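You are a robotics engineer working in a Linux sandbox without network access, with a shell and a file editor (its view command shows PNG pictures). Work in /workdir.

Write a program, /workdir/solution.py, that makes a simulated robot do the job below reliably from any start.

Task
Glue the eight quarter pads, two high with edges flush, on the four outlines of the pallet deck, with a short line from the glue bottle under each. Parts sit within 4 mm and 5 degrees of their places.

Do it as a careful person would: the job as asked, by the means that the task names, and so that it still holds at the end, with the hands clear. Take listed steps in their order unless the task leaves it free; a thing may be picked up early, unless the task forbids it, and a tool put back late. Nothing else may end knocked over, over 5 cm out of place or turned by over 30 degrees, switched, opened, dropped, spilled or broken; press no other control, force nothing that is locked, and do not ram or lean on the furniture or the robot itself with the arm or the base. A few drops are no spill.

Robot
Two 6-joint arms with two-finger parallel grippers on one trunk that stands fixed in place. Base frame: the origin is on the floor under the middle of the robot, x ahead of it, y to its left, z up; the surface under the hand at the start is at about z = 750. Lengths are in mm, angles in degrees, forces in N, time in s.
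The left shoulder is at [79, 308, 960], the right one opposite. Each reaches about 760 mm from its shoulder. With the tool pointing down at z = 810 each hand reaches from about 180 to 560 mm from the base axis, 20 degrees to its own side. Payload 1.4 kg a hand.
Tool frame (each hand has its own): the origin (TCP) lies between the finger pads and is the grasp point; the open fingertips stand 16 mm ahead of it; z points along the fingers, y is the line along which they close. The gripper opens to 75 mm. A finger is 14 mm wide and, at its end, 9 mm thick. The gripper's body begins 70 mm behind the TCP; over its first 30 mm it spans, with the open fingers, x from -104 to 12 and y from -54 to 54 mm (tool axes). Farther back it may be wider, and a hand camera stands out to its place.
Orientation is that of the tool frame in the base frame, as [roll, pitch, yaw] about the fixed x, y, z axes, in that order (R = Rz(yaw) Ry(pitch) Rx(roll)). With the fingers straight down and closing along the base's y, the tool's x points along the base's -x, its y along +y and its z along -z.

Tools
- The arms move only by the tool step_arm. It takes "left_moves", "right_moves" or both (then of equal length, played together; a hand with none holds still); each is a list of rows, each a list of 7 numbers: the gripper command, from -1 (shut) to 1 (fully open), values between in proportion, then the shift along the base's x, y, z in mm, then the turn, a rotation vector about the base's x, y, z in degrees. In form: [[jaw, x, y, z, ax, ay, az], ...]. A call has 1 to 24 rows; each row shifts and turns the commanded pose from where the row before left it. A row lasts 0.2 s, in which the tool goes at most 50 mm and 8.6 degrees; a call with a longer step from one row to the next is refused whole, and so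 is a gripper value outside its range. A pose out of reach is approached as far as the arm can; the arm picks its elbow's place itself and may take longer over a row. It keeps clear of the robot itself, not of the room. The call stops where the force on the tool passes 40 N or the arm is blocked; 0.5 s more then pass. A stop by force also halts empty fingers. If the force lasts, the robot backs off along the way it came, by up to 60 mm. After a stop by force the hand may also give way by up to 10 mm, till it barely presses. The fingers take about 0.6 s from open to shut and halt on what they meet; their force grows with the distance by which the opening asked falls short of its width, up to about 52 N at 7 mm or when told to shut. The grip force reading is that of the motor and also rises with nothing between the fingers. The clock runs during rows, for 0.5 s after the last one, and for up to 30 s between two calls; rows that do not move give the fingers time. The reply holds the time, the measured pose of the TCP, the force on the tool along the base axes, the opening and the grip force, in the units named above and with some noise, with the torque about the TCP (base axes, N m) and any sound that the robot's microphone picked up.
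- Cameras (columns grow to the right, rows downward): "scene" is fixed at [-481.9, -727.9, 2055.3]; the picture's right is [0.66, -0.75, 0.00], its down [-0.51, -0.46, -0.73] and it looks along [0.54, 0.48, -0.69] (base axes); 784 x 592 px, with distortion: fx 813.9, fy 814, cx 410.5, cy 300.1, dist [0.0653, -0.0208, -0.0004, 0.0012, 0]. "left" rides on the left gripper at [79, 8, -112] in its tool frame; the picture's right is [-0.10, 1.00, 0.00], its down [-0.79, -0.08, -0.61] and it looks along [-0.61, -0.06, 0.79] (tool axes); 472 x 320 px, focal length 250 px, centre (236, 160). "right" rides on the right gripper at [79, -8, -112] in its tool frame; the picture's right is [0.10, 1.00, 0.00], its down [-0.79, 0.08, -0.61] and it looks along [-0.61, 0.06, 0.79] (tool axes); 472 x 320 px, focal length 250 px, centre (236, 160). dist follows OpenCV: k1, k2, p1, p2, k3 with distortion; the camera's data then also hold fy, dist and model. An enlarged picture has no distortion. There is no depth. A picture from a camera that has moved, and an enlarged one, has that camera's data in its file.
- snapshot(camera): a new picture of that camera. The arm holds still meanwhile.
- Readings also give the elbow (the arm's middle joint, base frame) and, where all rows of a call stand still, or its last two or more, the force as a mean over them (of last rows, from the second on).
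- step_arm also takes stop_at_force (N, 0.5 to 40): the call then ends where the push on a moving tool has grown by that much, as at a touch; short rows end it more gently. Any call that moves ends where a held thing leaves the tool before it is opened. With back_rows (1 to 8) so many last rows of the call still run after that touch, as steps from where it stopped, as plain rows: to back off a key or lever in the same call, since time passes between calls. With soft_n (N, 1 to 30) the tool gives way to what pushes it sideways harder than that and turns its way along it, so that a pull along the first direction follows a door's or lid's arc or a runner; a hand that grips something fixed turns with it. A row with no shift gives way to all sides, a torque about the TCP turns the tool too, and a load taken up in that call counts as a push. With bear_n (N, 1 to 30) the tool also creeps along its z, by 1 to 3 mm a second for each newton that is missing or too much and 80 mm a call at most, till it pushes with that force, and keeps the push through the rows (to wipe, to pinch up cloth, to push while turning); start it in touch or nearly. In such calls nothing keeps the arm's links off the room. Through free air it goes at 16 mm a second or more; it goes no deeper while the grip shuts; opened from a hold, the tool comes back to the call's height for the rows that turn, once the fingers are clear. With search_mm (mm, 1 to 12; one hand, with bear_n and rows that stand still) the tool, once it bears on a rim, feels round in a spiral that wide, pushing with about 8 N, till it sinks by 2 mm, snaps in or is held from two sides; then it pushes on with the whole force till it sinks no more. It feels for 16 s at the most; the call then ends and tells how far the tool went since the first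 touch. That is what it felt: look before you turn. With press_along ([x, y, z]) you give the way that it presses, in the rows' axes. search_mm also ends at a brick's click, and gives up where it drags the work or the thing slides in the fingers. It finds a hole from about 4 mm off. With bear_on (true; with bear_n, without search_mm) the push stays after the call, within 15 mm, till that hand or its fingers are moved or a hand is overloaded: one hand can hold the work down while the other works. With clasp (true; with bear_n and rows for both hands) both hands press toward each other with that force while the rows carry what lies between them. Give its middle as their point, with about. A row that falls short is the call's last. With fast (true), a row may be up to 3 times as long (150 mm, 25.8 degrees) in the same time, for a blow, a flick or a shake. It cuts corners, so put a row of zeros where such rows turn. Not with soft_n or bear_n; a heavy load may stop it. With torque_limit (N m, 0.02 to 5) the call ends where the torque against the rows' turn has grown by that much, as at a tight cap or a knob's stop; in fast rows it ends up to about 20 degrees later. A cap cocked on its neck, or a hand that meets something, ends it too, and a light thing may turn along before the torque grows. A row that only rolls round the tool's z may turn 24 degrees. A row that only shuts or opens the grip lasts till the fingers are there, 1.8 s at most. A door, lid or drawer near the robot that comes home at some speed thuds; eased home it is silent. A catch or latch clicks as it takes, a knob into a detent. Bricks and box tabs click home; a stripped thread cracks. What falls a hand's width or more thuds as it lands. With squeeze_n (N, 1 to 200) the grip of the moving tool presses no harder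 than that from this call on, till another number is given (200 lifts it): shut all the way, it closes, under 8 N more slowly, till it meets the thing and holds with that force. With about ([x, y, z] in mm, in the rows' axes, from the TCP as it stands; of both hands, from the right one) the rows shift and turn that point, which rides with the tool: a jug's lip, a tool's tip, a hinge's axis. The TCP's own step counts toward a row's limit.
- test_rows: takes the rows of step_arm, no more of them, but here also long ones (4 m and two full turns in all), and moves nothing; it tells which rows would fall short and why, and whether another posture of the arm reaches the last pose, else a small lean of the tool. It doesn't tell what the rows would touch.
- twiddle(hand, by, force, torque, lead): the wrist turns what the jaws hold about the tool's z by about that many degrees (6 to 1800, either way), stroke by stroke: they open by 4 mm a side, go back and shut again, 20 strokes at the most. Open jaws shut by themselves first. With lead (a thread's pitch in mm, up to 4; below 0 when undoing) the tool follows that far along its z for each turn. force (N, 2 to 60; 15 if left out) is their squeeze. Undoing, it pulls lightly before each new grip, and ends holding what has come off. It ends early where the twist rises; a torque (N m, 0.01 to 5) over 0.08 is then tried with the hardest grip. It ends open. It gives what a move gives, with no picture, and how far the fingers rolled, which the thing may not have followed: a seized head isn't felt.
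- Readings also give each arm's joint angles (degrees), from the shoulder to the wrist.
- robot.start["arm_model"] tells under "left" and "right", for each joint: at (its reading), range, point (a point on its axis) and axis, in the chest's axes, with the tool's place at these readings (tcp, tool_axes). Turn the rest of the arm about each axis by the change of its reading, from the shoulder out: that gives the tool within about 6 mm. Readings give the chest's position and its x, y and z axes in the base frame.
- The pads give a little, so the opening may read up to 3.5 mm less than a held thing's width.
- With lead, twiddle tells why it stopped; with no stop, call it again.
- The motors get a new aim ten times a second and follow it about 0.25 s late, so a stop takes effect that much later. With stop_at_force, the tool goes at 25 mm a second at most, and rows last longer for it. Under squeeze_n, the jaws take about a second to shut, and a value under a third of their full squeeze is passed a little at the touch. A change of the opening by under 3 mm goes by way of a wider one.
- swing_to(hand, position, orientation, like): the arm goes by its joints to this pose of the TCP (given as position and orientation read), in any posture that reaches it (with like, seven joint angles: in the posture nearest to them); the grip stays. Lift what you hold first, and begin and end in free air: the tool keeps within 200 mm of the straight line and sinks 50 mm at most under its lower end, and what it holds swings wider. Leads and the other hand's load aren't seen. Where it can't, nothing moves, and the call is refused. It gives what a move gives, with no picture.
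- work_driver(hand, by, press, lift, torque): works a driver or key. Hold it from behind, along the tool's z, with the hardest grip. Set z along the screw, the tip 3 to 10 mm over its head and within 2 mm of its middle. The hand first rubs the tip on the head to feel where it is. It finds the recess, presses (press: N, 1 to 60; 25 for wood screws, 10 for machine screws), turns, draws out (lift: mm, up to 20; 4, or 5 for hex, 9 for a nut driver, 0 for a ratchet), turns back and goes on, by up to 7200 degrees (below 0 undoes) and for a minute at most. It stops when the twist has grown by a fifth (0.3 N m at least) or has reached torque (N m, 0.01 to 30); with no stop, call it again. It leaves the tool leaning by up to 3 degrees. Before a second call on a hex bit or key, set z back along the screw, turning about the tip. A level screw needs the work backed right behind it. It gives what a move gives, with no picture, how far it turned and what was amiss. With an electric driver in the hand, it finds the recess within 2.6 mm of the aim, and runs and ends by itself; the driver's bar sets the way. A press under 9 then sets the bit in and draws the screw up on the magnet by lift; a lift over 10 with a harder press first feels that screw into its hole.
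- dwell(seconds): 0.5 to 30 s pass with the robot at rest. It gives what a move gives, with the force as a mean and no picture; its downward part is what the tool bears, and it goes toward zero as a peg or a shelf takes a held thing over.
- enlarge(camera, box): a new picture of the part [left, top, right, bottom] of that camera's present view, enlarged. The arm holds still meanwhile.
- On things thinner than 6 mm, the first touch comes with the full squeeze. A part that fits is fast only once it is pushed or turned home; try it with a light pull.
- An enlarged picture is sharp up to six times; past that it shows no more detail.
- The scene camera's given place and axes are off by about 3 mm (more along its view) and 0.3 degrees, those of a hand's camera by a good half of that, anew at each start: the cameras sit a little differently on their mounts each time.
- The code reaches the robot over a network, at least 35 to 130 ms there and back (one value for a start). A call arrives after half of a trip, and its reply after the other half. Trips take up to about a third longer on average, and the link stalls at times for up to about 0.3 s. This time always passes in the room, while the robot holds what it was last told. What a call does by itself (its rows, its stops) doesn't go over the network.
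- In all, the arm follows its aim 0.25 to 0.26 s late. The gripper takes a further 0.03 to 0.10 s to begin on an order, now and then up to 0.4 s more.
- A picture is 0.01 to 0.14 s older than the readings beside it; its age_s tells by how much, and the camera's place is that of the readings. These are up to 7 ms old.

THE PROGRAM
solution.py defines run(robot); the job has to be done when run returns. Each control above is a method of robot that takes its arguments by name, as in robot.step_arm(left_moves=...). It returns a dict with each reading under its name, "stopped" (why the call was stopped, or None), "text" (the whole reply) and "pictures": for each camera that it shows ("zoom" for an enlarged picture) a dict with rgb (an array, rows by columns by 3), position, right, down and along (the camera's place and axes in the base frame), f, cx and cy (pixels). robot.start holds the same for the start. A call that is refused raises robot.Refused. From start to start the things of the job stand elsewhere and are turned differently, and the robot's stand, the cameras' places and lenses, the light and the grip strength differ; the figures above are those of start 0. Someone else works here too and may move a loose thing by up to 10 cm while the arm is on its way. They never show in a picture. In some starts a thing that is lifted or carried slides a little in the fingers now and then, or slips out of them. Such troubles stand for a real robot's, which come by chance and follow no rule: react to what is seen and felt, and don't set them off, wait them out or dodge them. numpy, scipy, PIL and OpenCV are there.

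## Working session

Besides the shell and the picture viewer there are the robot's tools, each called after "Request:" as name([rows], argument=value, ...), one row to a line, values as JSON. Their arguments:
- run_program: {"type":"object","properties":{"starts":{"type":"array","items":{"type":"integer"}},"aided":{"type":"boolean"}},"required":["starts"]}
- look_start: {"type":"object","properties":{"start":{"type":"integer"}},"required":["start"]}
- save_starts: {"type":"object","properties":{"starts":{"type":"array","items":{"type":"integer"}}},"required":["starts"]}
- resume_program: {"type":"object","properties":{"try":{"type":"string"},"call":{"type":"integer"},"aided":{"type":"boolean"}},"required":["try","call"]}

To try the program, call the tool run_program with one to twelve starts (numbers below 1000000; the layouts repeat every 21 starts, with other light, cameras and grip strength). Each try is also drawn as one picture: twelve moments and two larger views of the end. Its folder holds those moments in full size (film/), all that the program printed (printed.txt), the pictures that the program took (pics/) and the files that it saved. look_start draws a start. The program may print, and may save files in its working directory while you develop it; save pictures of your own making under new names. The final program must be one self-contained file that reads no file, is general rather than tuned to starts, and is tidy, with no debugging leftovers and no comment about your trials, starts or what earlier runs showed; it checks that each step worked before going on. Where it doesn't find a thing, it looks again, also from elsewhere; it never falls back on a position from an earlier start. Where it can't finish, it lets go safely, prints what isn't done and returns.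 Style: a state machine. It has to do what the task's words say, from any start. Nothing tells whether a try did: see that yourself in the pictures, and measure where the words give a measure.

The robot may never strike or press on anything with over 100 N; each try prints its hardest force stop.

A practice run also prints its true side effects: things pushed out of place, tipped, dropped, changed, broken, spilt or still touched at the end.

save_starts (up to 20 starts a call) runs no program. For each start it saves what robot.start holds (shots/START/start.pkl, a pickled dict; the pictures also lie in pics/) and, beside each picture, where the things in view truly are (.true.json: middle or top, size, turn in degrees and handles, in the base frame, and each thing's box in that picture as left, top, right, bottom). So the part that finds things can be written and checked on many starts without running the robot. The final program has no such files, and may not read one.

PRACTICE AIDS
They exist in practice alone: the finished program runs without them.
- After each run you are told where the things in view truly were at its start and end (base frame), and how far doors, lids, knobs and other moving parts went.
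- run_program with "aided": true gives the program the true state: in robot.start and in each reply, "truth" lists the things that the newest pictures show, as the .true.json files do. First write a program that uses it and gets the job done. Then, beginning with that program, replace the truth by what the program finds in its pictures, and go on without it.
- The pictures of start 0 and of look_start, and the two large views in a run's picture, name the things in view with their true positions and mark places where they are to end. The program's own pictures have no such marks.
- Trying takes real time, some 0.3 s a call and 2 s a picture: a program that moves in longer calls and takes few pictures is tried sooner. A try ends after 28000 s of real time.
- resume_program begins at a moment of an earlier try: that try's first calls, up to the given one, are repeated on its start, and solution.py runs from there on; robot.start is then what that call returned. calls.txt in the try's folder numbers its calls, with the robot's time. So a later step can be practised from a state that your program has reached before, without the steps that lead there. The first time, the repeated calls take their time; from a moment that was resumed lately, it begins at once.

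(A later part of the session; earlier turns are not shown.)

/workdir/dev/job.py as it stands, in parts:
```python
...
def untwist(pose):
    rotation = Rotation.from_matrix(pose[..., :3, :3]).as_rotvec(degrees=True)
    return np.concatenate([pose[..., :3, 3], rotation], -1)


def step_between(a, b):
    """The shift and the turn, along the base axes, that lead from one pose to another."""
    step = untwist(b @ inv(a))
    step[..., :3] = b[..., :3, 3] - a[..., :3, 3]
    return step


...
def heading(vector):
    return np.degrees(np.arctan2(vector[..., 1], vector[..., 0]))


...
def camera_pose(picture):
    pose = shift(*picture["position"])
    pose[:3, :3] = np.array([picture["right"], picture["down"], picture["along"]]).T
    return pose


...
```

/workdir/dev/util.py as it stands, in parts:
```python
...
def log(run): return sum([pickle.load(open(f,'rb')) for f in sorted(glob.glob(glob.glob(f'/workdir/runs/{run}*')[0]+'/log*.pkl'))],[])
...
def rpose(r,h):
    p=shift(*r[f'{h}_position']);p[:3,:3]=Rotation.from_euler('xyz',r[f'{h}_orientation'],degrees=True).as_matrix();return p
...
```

```bash
cd /workdir/dev; ls ../runs | tail -30; cat t6.py; cat util.py; cat x_run.py; cat build.sh; nproc; free -g
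```

```text
021_start25
021_start27
021_start31
021_start33
021_start38
021_start39
022_start21
022_start24
022_start25
022_start27
022_start31
022_start38
023_start21
024_start9
025_start25
025_start28
025_start38
025_start42
026_start28
027_start22
027_start23
027_start26
027_start29
027_start32
027_start34
027_start35
027_start36
027_start37
027_start40
027_start41
# per lay: measured error vs truth (aided runs)
from util import *
import re
def truths(L,name):
    return [(i,[x for x in r['truth'] if name in x['name']]) for i,(n,k,r) in enumerate(L) if n in('snapshot',) and 'truth' in r]
for run in sys.argv[1:]:
    L=log(run);tr=open(glob.glob(f'/workdir/runs/{run}*/trace.txt')[0]).read().split('\n')
    dk=[(i,t[0]) for i,t in truths(L,'deck') if t];P=truths(L,'quarter')
    D0=flat(*dk[0][1]['centre'][:2],773,dk[0][1]['yaw'])
    print(run,'deck',sorted({(*t['centre'][:2],t['yaw']) for i,t in dk}))
    for n,l in enumerate(tr):
        if '== pick' in l: pk=l.split('== pick')[1];tries=0
        if ' sight ' in l and '[' in l.split('err')[1]: tries+=1;er=l.split('err')[1];sg=l.split('sight')[1].split('err')[0]
        if ' laid ' in l:
            i=int(l.split('#')[1].split()[0]);k=int(l.split('laid')[1].split()[0]);m=np.array(l.split('[')[1].strip('] ').split(),float)
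            d=[t for j,t in dk if j<=i][-1];D=flat(*d['centre'][:2],773,d['yaw']);S=D@shift(*OUTLINES[k])
            c=[x for j,t in P if i-1<=j<=i+60 for x in t if norm(np.array(x['centre'][:2])-S[:2,3])<15 and abs(x['centre'][2]-773-m[2])<6]
            if not c: print('  ?',l);continue
            x=c[0];e=untwist(inv(S)@nearer_end(flat(*x['centre'],x['yaw']),S))
            print(f'  #{i} spot{k} L{int(m[2]>30)} meas {m[[0,1,5]].round(1)} true {e[[0,1,5]].round(1)} z{x["centre"][2]:.0f} t{x["tilt"]:.0f} diff {(e-m)[[0,1]].round(1)} n{tries}',re.sub(r'\[.*?\]','',pk).split('->')[0], 'fit',*sg.split()[-2:])
import pickle,time,sys,glob,numpy as np,cv2,layouts
sys.path.insert(0,'/workdir/tmp');from mont import mont
import job
from job import *
np.set_printoptions(precision=2,suppress=True,linewidth=170)
def log(run): return sum([pickle.load(open(f,'rb')) for f in sorted(glob.glob(glob.glob(f'/workdir/runs/{run}*')[0]+'/log*.pkl'))],[])
def snaps(L): return [(i,k['camera'],r['pictures'][k['camera']]) for i,(n,k,r) in enumerate(L) if n=='snapshot']
def bgr(p,t=''):
    im=np.clip(p['rgb'] if isinstance(p,dict) else p.rgb,0,255).astype(np.uint8)[...,::-1].copy();cv2.putText(im,str(t),(3,12),0,.45,(0,255,255));return im
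def show(ims,cols=3,sc=1):
    m=mont(ims,cols);cv2.imwrite('/workdir/tmp/m.png',cv2.resize(m,None,fx=sc,fy=sc,interpolation=cv2.INTER_AREA))
def dots(im,v,P,c=(0,255,0)):
    for u in v.pixels(P).reshape(-1,2): cv2.circle(im,(int(u[0]*16),int(u[1]*16)),8,c,-1,cv2.LINE_8,4)
class Fake:
    def __init__(s,L): s.start=L[0][2];s.L=L
    def snapshot(s,camera): return s.L[s.i][2]
def view_at(arm,L,i):
    arm.robot.i=i;arm.reply=[x[2] for x in L[:i] if 'time_s' in x[2]][-1];return arm.look()
def rpose(r,h):
    p=shift(*r[f'{h}_position']);p[:3,:3]=Rotation.from_euler('xyz',r[f'{h}_orientation'],degrees=True).as_matrix();return p
def joints(L,h):
    "per step_arm call of hand h: index, aims per row (joint), reading after"
    c=Chain(1 if h=='left' else -1);aim=rpose(L[0][2],h);out=[]
    for i,(n,k,r) in enumerate(L):
        if n=='step_arm' and f'{h}_moves' in k and 'text' in r:
            A=[]
            m=re.search(r'out of reach.*?row (\d+)',r['text'])
            for row in k[f'{h}_moves'][:int(m[1]) if m else 24]:
                t=twist([0,0,0,*row[4:]])@aim;t[:3,3]=aim[:3,3]+row[1:4];aim=t;A.append(aim)
            out.append((i,c.inverse(np.array(A)),c.inverse(rpose(r,h)),r))
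            if r['stopped']: aim=rpose(r,h)
    return out
def views(run): return pickle.load(open(glob.glob(f'/workdir/runs/{run}*/views.pkl')[0],'rb'))
def view_of(L,VS,i):
    d=VS[i];body=shape_of(block(np.eye(4),(-104,12),(-54,54),(-100,-70)))
    v=View(L[i][2]['pictures'][d['hand']],d['camera'],[apply(d['tool'],body),shape_of(SHELF)],[apply(d['tool'],finger(s,d['opening'])) for s in (-1,1)]);v.tool=d['tool'];v.d=d;return v
def plot(series,t='',w=600,h=120):
    im=np.full((h,w,3),255,np.uint8);lo=min(np.min(s) for s in series);hi=max(np.max(s) for s in series)+1e-6
    for s,c in zip(series,((200,0,0),(0,0,220),(0,150,0))):
        P=np.c_[np.linspace(4,w-4,len(s)),h-5-(np.array(s)-lo)/(hi-lo)*(h-10)].astype(np.int32);cv2.polylines(im,[P],False,c,1)
        for p in P: cv2.circle(im,tuple(map(int,p)),1,c,-1)
    cv2.putText(im,f'{t} {lo:.1f}..{hi:.1f}',(w//2-40,12),0,.42,(0,0,0));im[-1]=0;return im
def states(run): return pickle.load(open(glob.glob(f'/workdir/runs/{run}*/states.pkl')[0],'rb'))
def load_state(blob,robot=None):
    import io
    class U(pickle.Unpickler):
        def persistent_load(s,n): return robot if n=='robot' else getattr(job,n)
    return U(io.BytesIO(blob)).load()
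def gname(g):
    y,r,t=Rotation.from_matrix((g@inv(pointing(0)))[:3,:3]).as_euler('ZXY',degrees=True);return f'{-t:z.0f}/{-g[0,3]:z.0f}'+(f'r{r:.0f}' if abs(r)>1 else '')+(f'y{y:.0f}' if abs(y)>1 else '')
import sys as _sys, time as _time, io as _io
_STATES="find_deck calibrate survey plan pull pick gauge_pad set_down lay check_pad take_bottle draw_lines return_bottle inspect_glue recover search right_pad".split()
_TR=[];_ST={};_OFF=[0]
def _trace(cls,name,show):
    f=getattr(cls,name)
    def g(*a,**k):
        r=f(*a,**k);show(r,*a,**k);return r
    g.__name__=name;setattr(cls,name,g)
def _say(*a): _TR.append(f'{_J.now:6.1f} #{len(_RB.log)-1} '+' '.join(str(x) for x in a))
class _P(_pickle.Pickler):
    def persistent_id(s,o):
        if o is _RB: return 'robot'
        if isinstance(o,type) and globals().get(o.__name__) is o: return o.__name__
        if isinstance(o,dict) and 'pictures' in o and 'text' in o: return None
class _U(_pickle.Unpickler):
    def persistent_load(s,n): return _RB if n=='robot' else globals()[n]
def _dump(job):
    keep=[a.reply for a in job.arms]
    for a in job.arms: a.reply={k:v for k,v in a.reply.items() if k!='pictures'}
    st=job.state;job.state=None;b=_io.BytesIO();_P(b).dump(job);job.state=st
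    for a,r in zip(job.arms,keep): a.reply=r
    return b.getvalue()
def _gn(g):
    y,r,t=Rotation.from_matrix((g@inv(pointing(0)))[:3,:3]).as_euler('ZXY',degrees=True);return f't{-t:.0f} b{-g[0,3]:.0f} r{r:.0f} y{y:.0f}'
def _wrap(name):
    f=getattr(Job,name)
    def g(s):
        t=s.task
        _ST[len(_RB.log)-1]=(name,_dump(s))
        if name!='plan': _say('==',name,s.arm.hand if not t else t.arm.hand, *( [t.start[:2,3].round(),_gn(t.grip),'->',(s.bench.spots.index(t.spot) if t.spot else t.goal[:2,3].round()),round(t.cost)] if name=='pick' else [t.pad.pose[:2,3].round(),t.force,(t.end-t.start)[:3,3].round(),t.length,round(t.cost)] if name=='pull' else []))
        n=len(t.spot.pads) if name=='lay' else 0
        try: r=f(s)
        except Trouble as e: _say('!! trouble',e);raise
        if name=='survey': _say('pads',[(*p.pose[:2,3].round().astype(int).tolist(),p.hits) for p in s.bench.loose],'bottle',s.bench.bottle is not None and s.bench.bottle[:2,3])
        if name=='calibrate': _say('deck',untwist(s.bench.deck),len(s.sightings))
        if name=='pull': _say('pulled',untwist(t.pad.pose).round(),t.pad in s.bench.loose)
        if name=='lay' and len(t.spot.pads)>n: _say('laid',s.bench.spots.index(t.spot),untwist(inv(t.spot.place)@nearer_end(t.spot.pads[-1],t.spot.place)))
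        return r
    g.__name__=name;setattr(Job,name,g)
for _n in [n for n in _STATES if hasattr(Job,n)]: _wrap(_n)
def _hand(r,v,g,*a):
    A=_J.arm;t=_J.task if A.holding=='pad' else _J.gluing
    _say('  hand',r and untwist(inv(v.tool)@r.pose@t.grip),round(A.opening,1),(_LF[0].found,_LF[0].shown))
def _tracef(name,show):
    f=globals()[name]
    def g(*a,**k):
        r=f(*a,**k);show(r,*a);return r
    globals()[name]=g
_tracef('fit_held_pad',_hand);_tracef('fit_held_bottle',_hand)
_trace(Arm,'take_back',lambda r,s,a,b:_say('  short',a,b,re.search(r'\((row.*?);',s.reply['text'])[1]))
def _sight(r,b,view,spot,*a,**k):
    e=''
    if r is not None and _J.arm.holding=='pad': e=untwist(inv(r@_J.task.goal)@view.tool@_J.arm.in_hand)
    _say('  sight',None if r is None else untwist(inv(b.deck@spot.place)@r@spot.place).round(1),_LF[0].found,_LF[0].shown,'err',e)
_LF=[None]
_trace(Bench,'sight',_sight)
_tk=track
def track(*a,**k):
    _LF[0]=_tk(*a,**k);return _LF[0]
_fp=fit_pad
def fit_pad(v,g,*a,**k):
    r=_fp(v,g,*a,**k)
    if a and a[0][0] in (8,2): _say('  close',r and untwist(inv(g)@r.pose),_LF[0].found,_LF[0].shown)
    return r
_go=glue_on
def glue_on(*a):
    r=_go(*a);_say('  glue',(r>1).sum(),r.sum());return r
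_hs=pad_has_slid
def pad_has_slid(*a):
    r=_hs(*a)
    if r: _say('  SLID',a[2])
    return r
_lk=Arm.look
_VS={}
def _look(s):
    v=_lk(s);_VS[len(_RB.log)-1]=dict(hand=s.hand,camera=v.camera,tool=v.tool,in_hand=_J.arm.in_hand,holding=_J.arm.holding,opening=s.opening,deck=_J.bench and _J.bench.deck,pads=_J.bench and [list(x.pads) for x in _J.bench.spots],bottle=_J.bench and _J.bench.bottle);return v
Arm.look=_look
def run(robot):
    global _J,_RB
    _RB=Logged(robot)
    if '_RESUME' in globals():
        import base64,zlib
        n,name,blob=_RESUME;_RB.log+=[('skip',{},{})]*n
        _J=_U(_io.BytesIO(zlib.decompress(base64.b64decode(blob)))).load()
        _J.state=getattr(_J,name)
    else: _J=Job(_RB)
    try: (globals().get('main') or Job.run)(_J)
    finally:
        _RB.save();open('trace.txt','w').write('\n'.join(_TR)+'\n');_pickle.dump(_VS,open('views.pkl','wb'));_pickle.dump(_ST,open('states.pkl','wb'));print('cpu',round(_time.process_time()),'time',round(_J.now))
#!/bin/bash
# build.sh: job.py from the parts; build.sh X.py: solution.py = job + dev wrapper X; build.sh final: pure
cd /workdir; cat src/[0-9]*.py > dev/job.py
if [ "$1" = final ]; then cp dev/job.py solution.py
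elif [ -n "$1" ]; then cat dev/job.py dev/logwrap.py dev/$1 > solution.py; fi
2
               total        used        free      shared  buff/cache   available
Mem:               3           0           3           0           0           3
Swap:              0           0           0
```

```bash
cd /workdir; sed -n 88,120p src/20_vision.py; ls runs/027_start22 | head -30; cat runs/027_start22/printed.txt
```

```text
    inside = amount[:, 3:-9]
    drop = inside - amount[:, 9:-3]
    sharp = (drop > 0.13 * inside + 3) & (amount[:, :-12] > 0.55 * amount.max(1, keepdims=True))
    sharp &= amount[:, :-12] > 0.3 * profiles[:, :-12, 0] + 5
    passed = np.cumsum((np.cumsum(sharp, 1) > 0) & ~sharp, 1) > 0
    return drop * (sharp & ~passed)


def cardboard_end(profiles):
    amount = orange(profiles)
    drop = amount[:, 4:-8] - amount[:, 8:-4]
    return drop * (drop > 0.12 * amount[:, 4:-8] + 2.5)


def faint_edge(profiles):
    level = np.log(profiles + 8)
    step = norm(level[:, 8:-4] - level[:, 4:-8], axis=-1)
    return np.sqrt(step) * (step > 0.05)


def label_edge(profiles):
    level = profiles.mean(-1)
    rise = level[:, 9:-3] - level[:, 3:-9]
    return rise * (rise > 0.2 * level[:, 3:-9] + 4) / (level[:, :-12] + 30)


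def measure(view, pose, edges, reach):
    """For the edges found within `reach` pixels: how far off they lie, and how a twist moves them."""
    at = view.pixels(apply(pose, edges.points))
    along = view.pixels(apply(pose, edges.points + 0.1 * edges.along)) - at
    along /= norm(along, axis=1, keepdims=True) + 1e-9
    across = along[:, ::-1] * [1, -1]
    out = view.pixels(apply(pose, edges.points + 0.1 * edges.outward)) - at
calls.txt
film
film.png
log.pkl
log0200.pkl
log0400.pkl
pics
printed.txt
solution.py
states.pkl
trace.txt
views.pkl
All eight pads are glued on.
cpu 46 time 806
```

```bash
cd /workdir/dev; for s in 22 23 26 29 32 34 35 36 37 40 41; do python t6.py 027_start$s; done 2>&1 | cut -c1-170
```

```text
027_start22 deck [(414.0, 119.0, -90.0), (415.0, 119.0, -90.0), (415.0, 120.0, -90.0), (416.0, 119.0, -90.0), (416.0, 120.0, -90.0), (416.0, 121.0, -90.0)]
  #129 spot0 L0 meas [-1.4  0.1 -0.3] true [-2.   0.5 -0. ] z789 t1 diff [-0.6  0.4] n4  left  t-0 b-0 r0 y-0  fit 113 113
  #162 spot1 L0 meas [-1.2 -0.6  0.1] true [ 0.  -0.5  0. ] z788 t0 diff [1.2 0.1] n4  right  t20 b12 r0 y-0  fit 143 143
  #194 spot2 L0 meas [-0.8 -0.6  0.2] true [-1.  -0.5 -0. ] z788 t1 diff [-0.2  0.1] n4  left  t-0 b-0 r0 y-0  fit 62 66
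  #225 spot3 L0 meas [-2.1  0.1 -0.3] true [-2.   0.5 -0. ] z789 t1 diff [0.1 0.4] n4  right  t-0 b-0 r0 y-0  fit 74 77
  #353 spot0 L1 meas [-0.5  2.5 -0.1] true [0.  2.5 0. ] z819 t0 diff [0.5 0. ] n6  left  t-0 b-0 r0 y-0  fit 40 43
  #393 spot1 L1 meas [-1.8 -0.8 -0.1] true [ 2.  -1.5 -0. ] z818 t0 diff [ 3.8 -0.7] n4  right  t28 b-0 r0 y-0  fit 44 48
  #421 spot2 L1 meas [-1.3 -0.8  0.2] true [-2.  -0.5  1. ] z819 t1 diff [-0.7  0.3] n4  left  t-0 b-0 r0 y-0  fit 51 53
  #480 spot3 L1 meas [-2.7  1.  -0.3] true [-3.  -0.5  0. ] z820 t1 diff [-0.3 -1.5] n8  right  t-0 b-0 r0 y-0  fit 75 86
027_start23 deck [(414.0, 171.0, -90.0), (415.0, 170.0, -90.0), (415.0, 171.0, -90.0), (416.0, 171.0, -90.0)]
  #123 spot0 L0 meas [-1.5  1.2 -0. ] true [-2.   1.5  0. ] z788 t0 diff [-0.5  0.4] n4  left  t20 b12 r0 y-0  fit 149 164
  #153 spot1 L0 meas [-1.2  1.7 -0.3] true [-1.  -0.5  0. ] z788 t1 diff [ 0.2 -2.2] n4  right  t35 b12 r0 y-0  fit 128 143
  #183 spot2 L0 meas [-0.8  1.7  0. ] true [-1.   1.5 -0. ] z789 t1 diff [-0.2 -0.2] n4  left  t-0 b-0 r0 y-0  fit 63 74
  #213 spot3 L0 meas [-0.6  0.9 -0. ] true [0.  1.5 0. ] z788 t0 diff [0.6 0.6] n4  right  t10 b-0 r0 y-0  fit 77 91
  #313 spot0 L1 meas [-1.3  1.7  0.2] true [-2.   1.5  0. ] z819 t0 diff [-0.7 -0.2] n6  left  t35 b-0 r0 y-0  fit 8 10
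  #346 spot1 L1 meas [-0.8  2.2 -0.2] true [1.  0.5 0. ] z819 t0 diff [ 1.8 -1.7] n4  left  t28 b-0 r0 y-0  fit 27 29
  #379 spot2 L1 meas [-1.3  0.1  0.2] true [-2.   0.5  0. ] z819 t1 diff [-0.7  0.4] n6  left  t10 b12 r0 y-0  fit 58 58
  #411 spot3 L1 meas [-0.5  1.4 -0.1] true [0.  1.5 0. ] z819 t0 diff [0.5 0.1] n4  right  t10 b-0 r0 y-0  fit 58 60
027_start26 deck [(415.0, 219.0, -90.0), (415.0, 220.0, -90.0), (416.0, 219.0, -90.0), (416.0, 220.0, -90.0)]
  #136 spot0 L0 meas [ 1.  -1.3 -0. ] true [ 1.  -1.5  0. ] z789 t1 diff [ 0.  -0.2] n4  left  t-0 b-0 r0 y-0  fit 117 131
  #163 spot1 L0 meas [ 1.3 -0.6 -0.2] true [ 2.  -0.5  0. ] z789 t1 diff [0.7 0.1] n4  left  t10 b24 r0 y-0  fit 90 90
  #189 spot2 L0 meas [-1.  -0.8  0.2] true [-1.  -0.5  1. ] z788 t0 diff [0.  0.3] n4  left  t-0 b-0 r0 y-0  fit 31 32
  #223 spot3 L0 meas [ 0.5 -0.4  0.1] true [ 2.  -0.5  0. ] z788 t0 diff [ 1.5 -0.1] n4  right  t20 b12 r0 y-0  fit 68 72
  #335 spot0 L1 meas [ 0.8 -1.1  0.2] true [ 0.  -0.5 -0. ] z819 t0 diff [-0.8  0.6] n4  left  t-0 b-0 r0 y-0  fit 99 104
  #367 spot1 L1 meas [ 1.4 -0.8 -0.1] true [ 2.  -0.5 -0. ] z819 t1 diff [0.6 0.3] n4  left  t35 b24 r0 y-0  fit 64 66
  #392 spot2 L1 meas [-0.6 -0.9  0.2] true [-1.  -0.5  0. ] z818 t0 diff [-0.4  0.4] n4  left  t-0 b-0 r0 y-0  fit 25 25
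  #420 spot3 L1 meas [1.4 0.5 0.2] true [1.  0.5 0. ] z819 t1 diff [-0.4  0. ] n4  left  t10 b-0 r0 y-0  fit 30 30
027_start29 deck [(464.0, 19.0, -90.0), (465.0, 19.0, -90.0), (465.0, 20.0, -90.0), (466.0, 19.0, -90.0)]
  #130 spot0 L0 meas [ 0.  -0.6  0.2] true [-1.  -2.5 -0. ] z788 t0 diff [-1.  -1.9] n4  left  t35 b-0 r0 y-0  fit 102 113
  #157 spot1 L0 meas [-0.4  0.  -0.1] true [-1.   0.5 -0. ] z788 t0 diff [-0.6  0.5] n4  right  t-10 b-0 r0 y-0  fit 62 62
  #185 spot2 L0 meas [-1.3 -1.4 -0.1] true [-2.  -1.5 -0. ] z789 t1 diff [-0.7 -0.1] n4  left  t-0 b-0 r0 y-0  fit 51 67
  #214 spot3 L0 meas [-1.1  0.2  0.2] true [-1.   0.5  0. ] z788 t0 diff [0.1 0.3] n4  right  t-0 b-0 r0 y-0  fit 69 77
  #368 spot0 L1 meas [-0.   0.7  0.1] true [1.  0.5 0. ] z820 t1 diff [ 1.  -0.2] n4  left  t-20 b-0 r0 y-0  fit 38 44
  #412 spot1 L1 meas [ 0.3 -1.2 -0.2] true [-1.  -0.5  0. ] z819 t0 diff [-1.3  0.6] n4  right  t-10 b-0 r0 y-0  fit 30 30
  #443 spot2 L1 meas [-1.7  0.2 -0.1] true [-2.   0.5  0. ] z819 t1 diff [-0.3  0.4] n4  left  t-0 b-0 r0 y-0  fit 42 45
  #499 spot3 L1 meas [-1.6 -0.7  0.5] true [-1.  -0.5  1. ] z818 t0 diff [0.6 0.2] n4  right  t-0 b-0 r0 y-0  fit 56 59
027_start32 deck [(415.0, 70.0, -90.0), (415.0, 71.0, -90.0), (416.0, 70.0, -90.0), (416.0, 71.0, -90.0)]
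  #150 spot0 L0 meas [-1.   0.4 -0.2] true [-1.   1.5 -0. ] z789 t1 diff [-0.  1.] n6  left  t-0 b-0 r0 y-0  fit 114 127
  #195 spot1 L0 meas [0.1 0.6 0.3] true [1.  1.5 0. ] z788 t0 diff [0.9 0.9] n6  right  t10 b12 r0 y-0  fit 110 110
  #225 spot2 L0 meas [-0.5  1.8  0.2] true [-1.   1.5  0. ] z789 t0 diff [-0.5 -0.3] n4  left  t-0 b-0 r0 y-0  fit 56 73
  #253 spot3 L0 meas [-1.3  1.4 -0.1] true [-1.   0.5  0. ] z788 t0 diff [ 0.3 -0.9] n4  right  t-0 b-0 r0 y-0  fit 53 58
  #379 spot0 L1 meas [-0.9  2.5 -0.4] true [-1.   1.5  0. ] z819 t1 diff [-0.1 -1. ] n6  left  t28 b-0 r0 y-0  fit 31 35
  #408 spot1 L1 meas [0.  1.7 0.2] true [2.  1.5 0. ] z818 t0 diff [ 2.  -0.2] n4  right  t20 b-0 r0 y-0  fit 54 56
  #446 spot2 L1 meas [-0.9  2.2 -0.2] true [-2.   1.5 -0. ] z819 t0 diff [-1.1 -0.6] n6  left  t-0 b-0 r0 y-0  fit 47 49
  #486 spot3 L1 meas [-1.7  1.5 -0.1] true [-2.   1.5  0. ] z819 t1 diff [-0.3  0. ] n6  right  t-0 b-0 r0 y-0  fit 45 50
027_start34 deck [(415.0, 120.0, -90.0), (415.0, 121.0, -90.0), (416.0, 121.0, -90.0)]
  #140 spot0 L0 meas [ 1.3  0.3 -0.3] true [ 1.   1.5 -0. ] z788 t0 diff [-0.3  1.2] n4  left  t-0 b-0 r0 y-0  fit 115 129
  #171 spot1 L0 meas [ 1.5 -0.  -0.1] true [ 3.  -1.5 -1. ] z788 t1 diff [ 1.5 -1.5] n4  right  t28 b-0 r0 y-0  fit 121 122
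  #200 spot2 L0 meas [ 1.3  0.6 -0. ] true [1.  0.5 0. ] z788 t0 diff [-0.3 -0.1] n4  left  t-0 b-0 r0 y-0  fit 66 82
  #229 spot3 L0 meas [ 1.  -0.6 -0.3] true [ 1.  -1.5 -1. ] z788 t0 diff [ 0.  -0.9] n4  right  t-0 b-0 r0 y-0  fit 60 63
  #332 spot1 L1 meas [ 0.5 -0.1 -0.2] true [1.  0.5 0. ] z819 t0 diff [0.5 0.6] n4  right  t28 b-0 r0 y-0  fit 35 37
  #361 spot2 L1 meas [ 2.   1.2 -0.2] true [ 2.   1.5 -0. ] z819 t1 diff [-0.   0.3] n4  left  t-0 b-0 r0 y-0  fit 61 71
  #400 spot3 L1 meas [ 0.7  0.4 -0.4] true [ 2.  -0.5  0. ] z819 t1 diff [ 1.3 -0.9] n4  right  t10 b-0 r0 y-0  fit 30 31
  #476 spot0 L1 meas [ 2.1  0.5 -0.1] true [2.  0.5 0. ] z818 t0 diff [-0.1 -0. ] n4  left  t10 b-0 r0 y-0  fit 62 62
027_start35 deck [(415.0, 70.0, -90.0), (415.0, 71.0, -90.0), (416.0, 71.0, -90.0)]
  #137 spot1 L0 meas [-0.1  0.   0.3] true [ 1.  -0.5 -0. ] z788 t1 diff [ 1.1 -0.5] n4  right  t28 b-0 r0 y-0  fit 165 179
  #165 spot2 L0 meas [ 1.2  0.2 -0.4] true [1.  0.5 0. ] z788 t1 diff [-0.2  0.2] n4  left  t-0 b-0 r0 y-0  fit 91 107
  #194 spot3 L0 meas [ 0.8 -1.7  0.2] true [ 1.  -2.5  0. ] z788 t1 diff [ 0.2 -0.8] n4  right  t-0 b-0 r0 y-0  fit 60 64
  #266 spot0 L0 meas [ 0.7  0.1 -0.2] true [ 1.  -0.5 -0. ] z788 t1 diff [ 0.3 -0.6] n4  left  t35 b24 r0 y-0  fit 71 78
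  #370 spot0 L1 meas [ 1.  -0.6 -0.5] true [ 2.  -0.5 -1. ] z819 t0 diff [1.  0.1] n4  left  t28 b-0 r0 y-0  fit 34 41
  #402 spot1 L1 meas [ 0.5 -0.6  0.1] true [ 3.  -1.5  0. ] z820 t1 diff [ 2.5 -0.9] n4  right  t35 b-0 r0 y-0  fit 66 68
  #432 spot2 L1 meas [ 1.4  0.1 -0.3] true [ 2.  -0.5  0. ] z818 t1 diff [ 0.6 -0.6] n4  left  t-0 b-0 r0 y-0  fit 56 69
  #480 spot3 L1 meas [ 1.7 -1.8 -0.1] true [ 2.  -1.5  0. ] z818 t1 diff [0.3 0.2] n6  right  t-0 b-0 r0 y-0  fit 39 42
027_start36 deck [(414.0, 220.0, -90.0), (414.0, 221.0, -90.0), (415.0, 219.0, -90.0), (415.0, 220.0, -90.0), (416.0, 219.0, -90.0), (416.0, 220.0, -90.0)]
  #133 spot0 L0 meas [1.9 0.4 0.1] true [ 2.   0.5 -0. ] z788 t0 diff [0.1 0.2] n4  left  t10 b-0 r0 y-0  fit 72 72
  #161 spot2 L0 meas [ 1.4  0.5 -0. ] true [2.  0.5 0. ] z788 t0 diff [ 0.6 -0. ] n4  left  t-0 b-0 r0 y-0  fit 34 34
  #191 spot3 L0 meas [ 0.1  1.4 -0.1] true [ 0.  -0.5  0. ] z789 t1 diff [-0.1 -1.9] n4  left  t10 b-0 r0 y-0  fit 71 71
  #235 spot1 L0 meas [-0.9  1.8 -0. ] true [1.  1.5 0. ] z788 t0 diff [ 1.9 -0.3] n4  left  t35 b12 r0 y-0  fit 39 39
  #412 spot0 L1 meas [ 0.6  1.4 -0.2] true [ 0.   2.5 -0. ] z819 t0 diff [-0.6  1.1] n6  left  t-0 b-0 r0 y-0  fit 101 115
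  #457 spot1 L1 meas [-1.4 -0.4 -0.2] true [-1.  -0.5 -0. ] z818 t0 diff [ 0.4 -0. ] n6  left  t28 b12 r0 y-0  fit 38 39
  #484 spot2 L1 meas [1.9 0.3 0. ] true [3.  0.5 0. ] z819 t1 diff [1.1 0.2] n4  left  t-0 b-0 r0 y-0  fit 27 27
  #522 spot3 L1 meas [ 0.8  1.6 -0.3] true [ 2.   1.5 -0. ] z819 t1 diff [ 1.2 -0.1] n6  left  t-0 b-0 r0 y-0  fit 47 47
027_start37 deck [(464.0, 19.0, -90.0), (464.0, 20.0, -90.0), (464.0, 21.0, -90.0), (465.0, 19.0, -90.0), (465.0, 20.0, -90.0)]
  #142 spot0 L0 meas [1.2 0.3 0.1] true [ 1.   0.5 -0. ] z788 t0 diff [-0.2  0.2] n4  left  t-10 b-0 r0 y-0  fit 58 58
  #182 spot1 L0 meas [0.2 2.2 0.1] true [ 0.   2.5 -0. ] z788 t1 diff [-0.2  0.3] n4  right  t20 b-0 r0 y-0  fit 129 130
  #238 spot2 L0 meas [ 1.7  1.5 -0. ] true [2.  1.5 0. ] z789 t1 diff [0.3 0. ] n6  left  t-0 b-0 r0 y-0  fit 72 93
  #301 spot3 L0 meas [ 1.2  1.  -0.1] true [1.  1.5 0. ] z788 t0 diff [-0.2  0.5] n4  right  t-0 b-0 r0 y-0  fit 81 83
  #456 spot0 L1 meas [ 1.6 -0.2  0.2] true [-1.  -1.5  1. ] z819 t1 diff [-2.6 -1.2] n4  left  t-10 b-0 r0 y-0  fit 28 29
  #495 spot1 L1 meas [-0.7  0.6 -0.1] true [-1.   1.5  0. ] z819 t0 diff [-0.3  0.9] n4  right  t-10 b-0 r0 y-0  fit 29 29
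  #553 spot2 L1 meas [2.4 1.4 0. ] true [ 2.   1.5 -0. ] z820 t0 diff [-0.4  0.1] n8  left  t-0 b-0 r0 y-0  fit 44 60
  #614 spot3 L1 meas [1.5 1.4 0.1] true [ 3.   2.5 -0. ] z819 t1 diff [1.5 1.2] n4  right  t-0 b-0 r0 y-0  fit 77 79
027_start40 deck [(415.0, 120.0, -90.0), (415.0, 121.0, -90.0), (416.0, 121.0, -90.0)]
  #144 spot0 L0 meas [-1.5 -0.5 -0.1] true [-2.  -0.5 -0. ] z788 t0 diff [-0.5 -0. ] n4  left  t10 b-0 r0 y-0  fit 132 135
  #183 spot1 L0 meas [-0.7  0.7 -0.2] true [-1.   0.5  0. ] z788 t0 diff [-0.3 -0.2] n4  right  t35 b12 r0 y-0  fit 96 103
  #215 spot2 L0 meas [-0.8  0.7 -0. ] true [-1.   0.5 -0. ] z789 t1 diff [-0.2 -0.2] n4  left  t-0 b-0 r0 y-0  fit 56 58
  #248 spot3 L0 meas [-1.6  1.5  0.2] true [-1.   0.5  0. ] z788 t1 diff [ 0.6 -1. ] n4  right  t-0 b-0 r0 y-0  fit 77 80
  #363 spot0 L1 meas [-1.6  1.2 -0.2] true [-2.   1.5 -0. ] z819 t1 diff [-0.4  0.4] n4  left  t-0 b-0 r0 y-0  fit 74 81
  #412 spot1 L1 meas [-0.9  0.5 -0.2] true [ 1.  -0.5  0. ] z819 t1 diff [ 1.9 -1. ] n6  right  t35 b-0 r0 y-0  fit 41 43
  #438 spot2 L1 meas [-1.5  1.5 -0.3] true [-2.   1.5  0. ] z819 t0 diff [-0.5 -0. ] n4  left  t-0 b-0 r0 y-0  fit 47 47
  #472 spot3 L1 meas [-1.9  0.4  0. ] true [-1.  -0.5  1. ] z819 t0 diff [ 0.9 -0.9] n4  right  t10 b-0 r0 y-0  fit 27 29
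027_start41 deck [(415.0, 170.0, -90.0), (415.0, 171.0, -90.0), (416.0, 170.0, -90.0), (416.0, 171.0, -90.0)]
  #146 spot0 L0 meas [-0.4 -0.1  0.1] true [ 0.  -0.5  0. ] z788 t1 diff [ 0.4 -0.4] n6  left  t10 b-0 r0 y-0  fit 133 135
  #193 spot1 L0 meas [0.1 0.6 0.2] true [-1.   0.5 -0. ] z789 t1 diff [-1.1 -0.1] n6  left  t10 b-0 r0 y-0  fit 85 85
  #235 spot2 L0 meas [-0.4  0.1 -0.2] true [-1.   0.5 -0. ] z788 t0 diff [-0.6  0.4] n6  left  t-0 b-0 r0 y-0  fit 60 62
  #269 spot3 L0 meas [-1.  -0.9  0.3] true [ 0.  -1.5  1. ] z788 t0 diff [ 1.  -0.6] n4  right  t10 b-0 r0 y-0  fit 53 55
  #402 spot0 L1 meas [-0.6  0.9  0.1] true [0.  1.5 0. ] z819 t0 diff [0.6 0.6] n4  left  t-0 b-0 r0 y-0  fit 57 60
  #434 spot1 L1 meas [-1.   0.6  0.3] true [-1.   1.5  1. ] z820 t0 diff [0.  0.9] n4  left  t10 b-0 r0 y-0  fit 34 34
  #463 spot2 L1 meas [-1.3 -1.8 -0.2] true [-2.  -1.5 -0. ] z819 t0 diff [-0.7  0.3] n4  left  t-0 b-0 r0 y-0  fit 65 65
  #492 spot3 L1 meas [-1.6 -0.2 -0. ] true [2.  0.5 0. ] z818 t1 diff [3.6 0.6] n4  right  t20 b-0 r0 y-0  fit 41 43
```

```bash
cd /workdir/runs; for s in 40 34; do echo == $s; grep -E "sight|laid|== lay" 027_start$s/trace.txt | grep -v "err $" | cut -c1-150 | head -50; done
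```

```text
== 40
 233.9 #118 == lay left
 241.0 #121   sight [-1.3  0.2 -0.1  0.1 -0.2 -0. ] 185 197 err [-1.48 -1.16 47.65  0.39  0.67  0.03]
 243.2 #123   sight [-1.4  0.1  0.2  0.1 -0.1 -0. ] 154 159 err [ 0.73  3.57  7.35  1.43 -0.46 -0.09]
 248.2 #129   sight [-1.3 -0.2  0.1  0.1 -0.  -0. ] 134 137 err [-1.05  0.73  1.97  0.49  0.14 -0.09]
 257.4 #139   sight [-1.2  0.2  0.3  0.1 -0.1 -0. ] 132 135 err [-1.51 -0.48 -0.06 -0.04  0.25 -0.07]
 271.1 #144 laid 0 [-1.51 -0.48 15.    0.    0.   -0.07]
 290.4 #155 == lay right
 294.9 #157   sight [-1.1  0.8 -0.1  0.   0.1  0.1] 163 164 err [-1.08 -0.03 49.54  0.04  0.08 -0.42]
 297.1 #159   sight [-0.5  0.6  0.  -0.1  0.4  0.2] 91 115 err [ 3.56 -4.27  9.8  -1.17 -0.35  0.03]
 305.1 #168   sight [ 0.   1.  -0.3 -0.3  0.3  0.3] 99 120 err [ 2.24 -0.41  3.29 -0.27 -0.09  0.04]
 314.9 #178   sight [-0.2  0.7 -0.6 -0.4  0.3  0.3] 96 103 err [ 0.73 -0.68  1.08 -0.44  0.43 -0.17]
 328.5 #183 laid 1 [-0.73  0.68 15.    0.    0.   -0.17]
 346.1 #194 == lay left
 353.7 #197   sight [-1.6 -0.3  0.3  0.1 -0.1  0.1] 83 87 err [ 0.55 -0.07 44.72  0.45  0.06 -0.15]
 355.8 #199   sight [-1.5 -0.5  0.2  0.2 -0.1 -0. ] 71 89 err [ 0.72  4.21  8.1   1.53 -0.66 -0.18]
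 359.9 #204   sight [-1.5 -0.3  0.3  0.3 -0.1  0. ] 59 61 err [ 0.35  3.03  3.23  0.92 -0.41 -0.18]
 365.3 #210   sight [-1.  -0.5  0.1  0.3 -0.1 -0. ] 56 58 err [-0.79  0.73  0.19  0.14 -0.07 -0.02]
 378.9 #215 laid 2 [-0.79  0.73 15.    0.    0.   -0.02]
 396.1 #225 == lay right
 401.8 #227   sight [-0.   0.   0.4  0.1  0.3 -0. ] 95 97 err [ 0.83 -3.11 46.08 -0.21 -0.2  -0.14]
 404.0 #229   sight [-0.6  0.2 -0.2  0.1  0.2  0.1] 71 73 err [ 3.5  -2.25 11.06 -0.69 -1.    0.27]
 407.2 #233   sight [ 0.3  1.  -0.5  0.2  0.2 -0. ] 77 79 err [ 3.25 -1.41  4.23 -0.18 -0.77  0.22]
 416.7 #243   sight [ 0.4  0.7 -0.7  0.2  0.1  0. ] 77 80 err [ 1.64 -1.46  0.33 -0.15 -0.12  0.25]
 430.3 #248 laid 3 [-1.64  1.46 15.    0.    0.    0.25]
 608.1 #343 == lay left
 615.4 #346   sight [-1.8  0.8  0.8 -0.  -0.2 -0. ] 98 100 err [-3.2  -1.79 40.99  0.13 -0.03  0.34]
 617.4 #348   sight [-1.7  0.4  0.1 -0.  -0.2  0. ] 81 92 err [ 0.46  2.68  9.75  1.76 -1.06 -0.24]
 620.5 #352   sight [-2.7  0.6  0.4  0.1 -0.2  0.2] 72 95 err [-0.29  1.34  3.45  0.77 -0.72 -0.37]
 626.0 #358   sight [-2.5  0.5  0.4  0.1 -0.2  0.1] 74 81 err [-1.65  1.15 -0.38  0.46 -0.15 -0.19]
 639.2 #363 laid 0 [-1.65  1.15 45.    0.    0.   -0.19]
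 661.6 #375 == lay right
 667.0 #377   sight [-0.9  1.   0.7  0.   0.1 -0. ] 45 47 err [ 1.   -0.37 45.65 -0.14 -0.06 -0.37]
 669.2 #379   sight [ 0.8  0.4  0.5 -0.   0.2  0.1] 42 46 err [ 4.66 -2.27  9.2  -0.84 -0.22  0.19]
 675.3 #386   sight [1.7 1.4 0.5 0.1 0.5 0.1] 52 56 err [ 3.45 -1.23  2.62 -0.14  0.59 -0.05]
 679.8 #391   sight [1.2 1.  0.8 0.2 0.6 0.2] 43 44 err [ 2.47  0.22 -0.06  0.22  0.86  0.  ]
 685.9 #398   sight [1.6 1.1 0.5 0.2 0.6 0.2] 53 56 err [ 1.75 -1.12  2.29 -0.09  1.15 -0.2 ]
 693.5 #406   sight [1.3 1.6 0.7 0.3 0.6 0.1] 41 43 err [ 0.86 -0.5   0.2   0.17  1.24 -0.15]
 707.6 #412 laid 1 [-0.86  0.5  45.    0.    0.   -0.15]
 725.4 #422 == lay left
 728.8 #424   sight [-1.8  0.6  0.8  0.1 -0.2  0.1] 56 59 err [-0.37 -2.19 44.57 -0.46  0.08  0.23]
 731.0 #426   sight [-1.9  0.2  0.5  0.1 -0.2  0.2] 55 70 err [ 1.41  6.61  8.13  1.9  -0.93 -0.27]
 735.1 #431   sight [-1.5  0.1  1.1  0.1 -0.4  0.1] 45 57 err [-0.94  2.39  2.78  0.65 -0.03 -0.29]
 736.5 #433   sight [-1.7 -0.5  0.6  0.1 -0.5  0.2] 47 47 err [-1.5   1.51 -0.15  0.01  0.31 -0.27]
 749.7 #438 laid 2 [-1.5   1.51 45.    0.    0.   -0.27]
 767.2 #448 == lay right
 771.0 #450   sight [-0.1  0.   0.1  0.   0.  -0.2] 47 54 err [ 1.95 -3.79 43.83 -0.22 -0.43  0.49]
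 773.1 #452   sight [-0.1 -0.5  0.1  0.   0.1  0.4] 53 60 err [ 5.28 -4.21 10.76 -0.54 -0.71 -0.55]
 782.1 #462   sight [-0.5 -0.1 -0.   0.   0.1  0.5] 40 44 err [ 2.69 -1.04  4.24  0.11 -0.54 -0.01]
 786.6 #467   sight [-0.5  0.2 -0.1  0.  -0.   0.5] 27 29 err [ 1.93 -0.4   0.14  0.29 -0.14  0.04]
 800.5 #472 laid 3 [-1.93  0.4  45.    0.    0.    0.04]
== 34
 241.5 #122 == lay left
 248.7 #125   sight [-1.3  0.6 -0.1 -0.  -0.  -0.1] 183 185 err [-0.44 -5.37 43.9  -0.57  0.21  0.19]
 250.8 #127   sight [-1.3  0.7  0.4  0.2  0.  -0.1] 142 142 err [ 3.94  5.01 11.18  1.4  -0.61 -0.23]
 253.9 #131   sight [-1.9  0.8  0.1  0.1  0.2  0. ] 137 140 err [ 1.51  0.21  2.76  0.29 -0.07 -0.22]
 257.1 #135   sight [-1.9  0.5  0.1  0.   0.1  0.2] 115 129 err [ 1.28  0.34 -0.28  0.35  0.09 -0.3 ]
 270.3 #140 laid 0 [ 1.28  0.34 15.    0.    0.   -0.3 ]
 290.6 #152 == lay right
 294.1 #154   sight [-1.   0.2 -0.2  0.   0.2  0.1] 131 131 err [-0.06 -0.73 44.1  -0.56 -0.09 -0.12]
 296.2 #156   sight [-0.7  0.1 -0.   0.1  0.3  0.1] 118 124 err [ 3.09 -3.81  9.41 -1.1  -0.75 -0.02]
 302.4 #163   sight [-0.   0.  -0.3  0.   0.3 -0.1] 121 135 err [ 0.27 -2.36  4.82 -0.62  0.39 -0.13]
 304.7 #166   sight [-0.2  0.3 -0.4 -0.   0.3 -0. ] 121 122 err [-1.49  0.03  0.34 -0.07  0.77 -0.14]
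 317.9 #171 laid 1 [ 1.49 -0.03 15.    0.    0.   -0.14]
 334.9 #182 == lay left
 342.3 #185   sight [-1.   0.1  0.3  0.2 -0.2 -0.3] 90 94 err [-0.1  -0.66 44.4  -0.4   0.26  0.29]
 344.5 #187   sight [-1.1  0.4 -0.2  0.2 -0.1 -0.3] 85 89 err [ 1.68  3.47  8.15  1.65 -0.73  0.04]
 349.6 #193   sight [-0.3  0.  -0.2  0.1 -0.2 -0.3] 80 83 err [ 1.76  1.94  3.39  1.11 -0.77 -0.03]
 350.9 #195   sight [-0.4 -0.2 -0.5  0.1 -0.2 -0.3] 66 82 err [ 1.29  0.57  0.87  0.62 -0.46 -0.05]
 364.1 #200 laid 2 [ 1.29  0.57 15.    0.    0.   -0.05]
 382.1 #210 == lay right
 385.0 #212   sight [ 0.5 -1.9 -0.3  0.1  0.  -0.4] 91 94 err [ 1.27 -1.32 48.18 -0.05 -0.33  0.05]
 387.2 #214   sight [ 0.6 -1.9 -0.1  0.1 -0.  -0.2] 83 86 err [ 3.   -1.73  8.78 -0.7  -1.08 -0.3 ]
 391.3 #219   sight [ 0.9 -1.   0.2  0.1  0.  -0.3] 64 68 err [ 1.34  0.71  3.26  0.04 -0.71 -0.32]
 395.6 #224   sight [ 1.1 -1.3 -0.3  0.1  0.  -0.2] 60 63 err [-1.    0.64 -0.4   0.07  0.2  -0.32]
 408.8 #229 laid 3 [ 1.   -0.64 15.    0.    0.   -0.32]
 560.1 #313 == lay right
 562.9 #315   sight [-0.7  0.  -0.7 -0.1  0.1  0.1] 49 51 err [-3.71 -2.23 48.11 -0.27 -0.26 -0.43]
 565.0 #317   sight [-0.8 -0.4 -0.7 -0.1  0.1  0.2] 44 49 err [ 1.59 -1.67 12.45 -0.97 -0.77 -0.35]
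 568.3 #321   sight [-0.4  0.5 -0.6 -0.1  0.   0.2] 37 39 err [-1.1   0.61  2.51 -0.27 -0.03 -0.25]
 573.5 #327   sight [ 0.1  0.6 -0.9 -0.1  0.   0.3] 35 37 err [-0.48  0.06  1.13 -0.36  0.01 -0.24]
 586.7 #332 laid 1 [ 0.48 -0.06 45.    0.    0.   -0.24]
 603.7 #343 == lay left
 610.7 #346   sight [-0.8  1.   0.2  0.1 -0.1  0.1] 70 75 err [-1.18 -1.31 44.04 -0.12  0.02 -0.18]
 612.9 #348   sight [-0.8  1.2 -0.3  0.2  0.   0.2] 77 83 err [ 3.25  4.73  8.71  1.48 -0.86 -0.11]
 617.0 #353   sight [-0.6  1.7 -0.4  0.4  0.2  0.3] 65 70 err [ 2.16  1.14  2.67  0.15 -0.68 -0.21]
 619.5 #356   sight [-0.7  1.6 -1.   0.4  0.3  0.3] 61 71 err [ 2.02  1.21  0.52 -0.26 -0.52 -0.22]
 632.7 #361 laid 2 [ 2.02  1.21 45.    0.    0.   -0.22]
 652.6 #373 == lay right
 657.3 #375   sight [ 0.7 -0.7  0.5  0.   0.1  0.1] 43 46 err [ 0.48 -3.17 43.25 -0.39  0.28 -0.22]
 659.2 #377   sight [ 0.9 -0.8  0.2  0.   0.   0.3] 43 59 err [ 3.4  -4.08 10.2  -1.19 -1.15 -0.41]
 668.1 #387   sight [0.9 0.6 0.6 0.  0.1 0.2] 30 30 err [-0.92  1.88  3.35  0.38 -0.37 -0.45]
 675.7 #395   sight [ 0.5 -0.  -0.   0.1  0.   0.2] 30 31 err [-0.67 -0.41  1.12 -0.12 -0.24 -0.4 ]
 688.9 #400 laid 3 [ 0.67  0.41 45.    0.    0.   -0.4 ]
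 786.6 #456 == lay left
 790.9 #458   sight [-1.2  1.8  0.   0.  -0.1  0.1] 54 56 err [ 0.74 -0.6  42.55 -0.06 -0.1  -0.09]
 792.9 #460   sight [-1.3  0.6 -0.9 -0.1 -0.2  0.1] 62 70 err [ 1.88  5.91 11.43  1.81 -0.14 -0.23]
 799.9 #468   sight [-1.   1.7 -0.  -0.  -0.2 -0. ] 55 55 err [ 2.39  0.51  3.31  0.23 -0.4  -0.09]
 802.3 #471   sight [-1.   1.3 -0.4  0.  -0.3 -0.1] 62 62 err [ 2.13  0.54  0.34 -0.1  -0.18 -0.09]
 815.5 #476 laid 0 [ 2.13  0.54 45.    0.    0.   -0.09]
```

```bash
cd /workdir/dev; cat > t21.py <<'E'
from util import *
for run in sys.argv[1:]:
    L=log(run);S=L[0][2]
    print(run)
    for h in ('left','right'):
        mount=inv(rpose(S,h))@camera_pose(S['pictures'][h]);rows=[]
        last=S
        for i,(n,k,r) in enumerate(L):
            if n=='snapshot' and k['camera']==h:
                a=rpose(last,h);b=camera_pose(r['pictures'][h])@inv(mount)
                rows.append(np.r_[heading(a[:3,1]),step_between(a,b)])
            if f'{h}_position' in r: last=r
        rows=np.array(rows)
        print(' ',h,'mount',untwist(mount))
        for lo in range(-180,180,45):
            m=(rows[:,0]>=lo)&(rows[:,0]<lo+45)
            if m.sum()>2: print('   ',lo,m.sum(),np.median(rows[m,1:],0),rows[m,1:4].std(0))
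E
python t21.py 027_start40 027_start34 027_start23
```

```text
027_start40
  left mount [  78.29    8.14 -111.9   -28.4   -31.38   91.7 ]
    -180 3 [ 1.07 -0.33 -0.29 -0.12  0.13  0.01] [0.13 0.05 0.08]
    -45 21 [ 0.52  0.84 -0.14 -0.09 -0.03  0.01] [0.18 0.17 0.17]
    0 11 [ 0.18  0.88 -0.21 -0.06 -0.06  0.03] [0.21 0.19 0.24]
    45 25 [ 0.01  0.55 -0.65 -0.02 -0.02  0.09] [0.14 0.28 0.3 ]
    135 12 [ 0.89 -0.45 -0.15 -0.06  0.07  0.04] [0.18 0.13 0.26]
  right mount [  79.01   -6.82 -112.85  -30.47  -27.72   81.08]
    -180 24 [ 0.32  1.01 -0.15 -0.02  0.1   0.09] [0.2  0.19 0.18]
    0 3 [-0.8   0.21 -0.01 -0.07 -0.05  0.02] [0.27 0.09 0.25]
    90 11 [ 0.14  0.09 -0.13 -0.01 -0.01  0.12] [0.25 0.16 0.14]
    135 8 [ 0.46  0.63 -0.07  0.01  0.05  0.11] [0.14 0.13 0.15]
027_start34
  left mount [  79.36    7.12 -111.88  -28.41  -31.37   91.82]
    -180 6 [-1.38 -0.45 -0.13  0.04  0.02  0.05] [0.15 0.2  0.17]
    -45 22 [-0.09 -1.12 -0.06 -0.04 -0.    0.03] [0.15 0.18 0.15]
    0 7 [ 0.08 -0.42  0.   -0.01 -0.    0.04] [0.21 0.31 0.16]
    45 33 [-0.47 -0.03  0.01 -0.04 -0.    0.03] [0.2  0.21 0.2 ]
    90 8 [-0.52 -0.01 -0.12 -0.01 -0.02  0.04] [0.16 0.13 0.1 ]
    135 4 [-1.23 -0.09 -0.22  0.01 -0.01  0.04] [0.26 0.15 0.06]
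  right mount [  78.51   -8.42 -112.75  -30.55  -27.67   81.11]
    45 6 [ 0.42 -0.13 -0.1  -0.01 -0.05 -0.01] [0.15 0.1  0.16]
    90 13 [-0.02 -0.26 -0.11  0.   -0.05 -0.02] [0.19 0.13 0.13]
    135 27 [-0.15 -0.91 -0.12  0.03 -0.02 -0.03] [0.23 0.23 0.16]
027_start23
  left mount [  78.18    7.53 -111.8   -28.44  -31.39   91.82]
    0 37 [ 1.09  0.73 -0.31  0.03 -0.04  0.03] [0.18 0.15 0.24]
    45 30 [ 0.11  0.37 -0.44 -0.01 -0.04  0.01] [0.15 0.19 0.24]
    90 10 [ 0.08 -0.75 -0.23  0.   -0.05  0.03] [0.15 0.32 0.18]
    135 4 [ 0.49 -0.97  0.11  0.04 -0.08  0.04] [0.07 0.29 0.12]
  right mount [  78.43   -6.98 -112.48  -30.7   -27.78   81.1 ]
    -180 3 [ 1.33 -0.06 -0.11 -0.11 -0.1  -0.04] [0.11 0.36 0.14]
    0 3 [-0.56  0.54 -0.14  0.1   0.07  0.01] [0.05 0.09 0.09]
    90 6 [ 0.09 -0.22 -0.35 -0.05  0.02 -0.02] [0.17 0.16 0.13]
    135 20 [ 1.24  0.08 -0.2  -0.08 -0.1  -0.05] [0.19 0.22 0.2 ]
```

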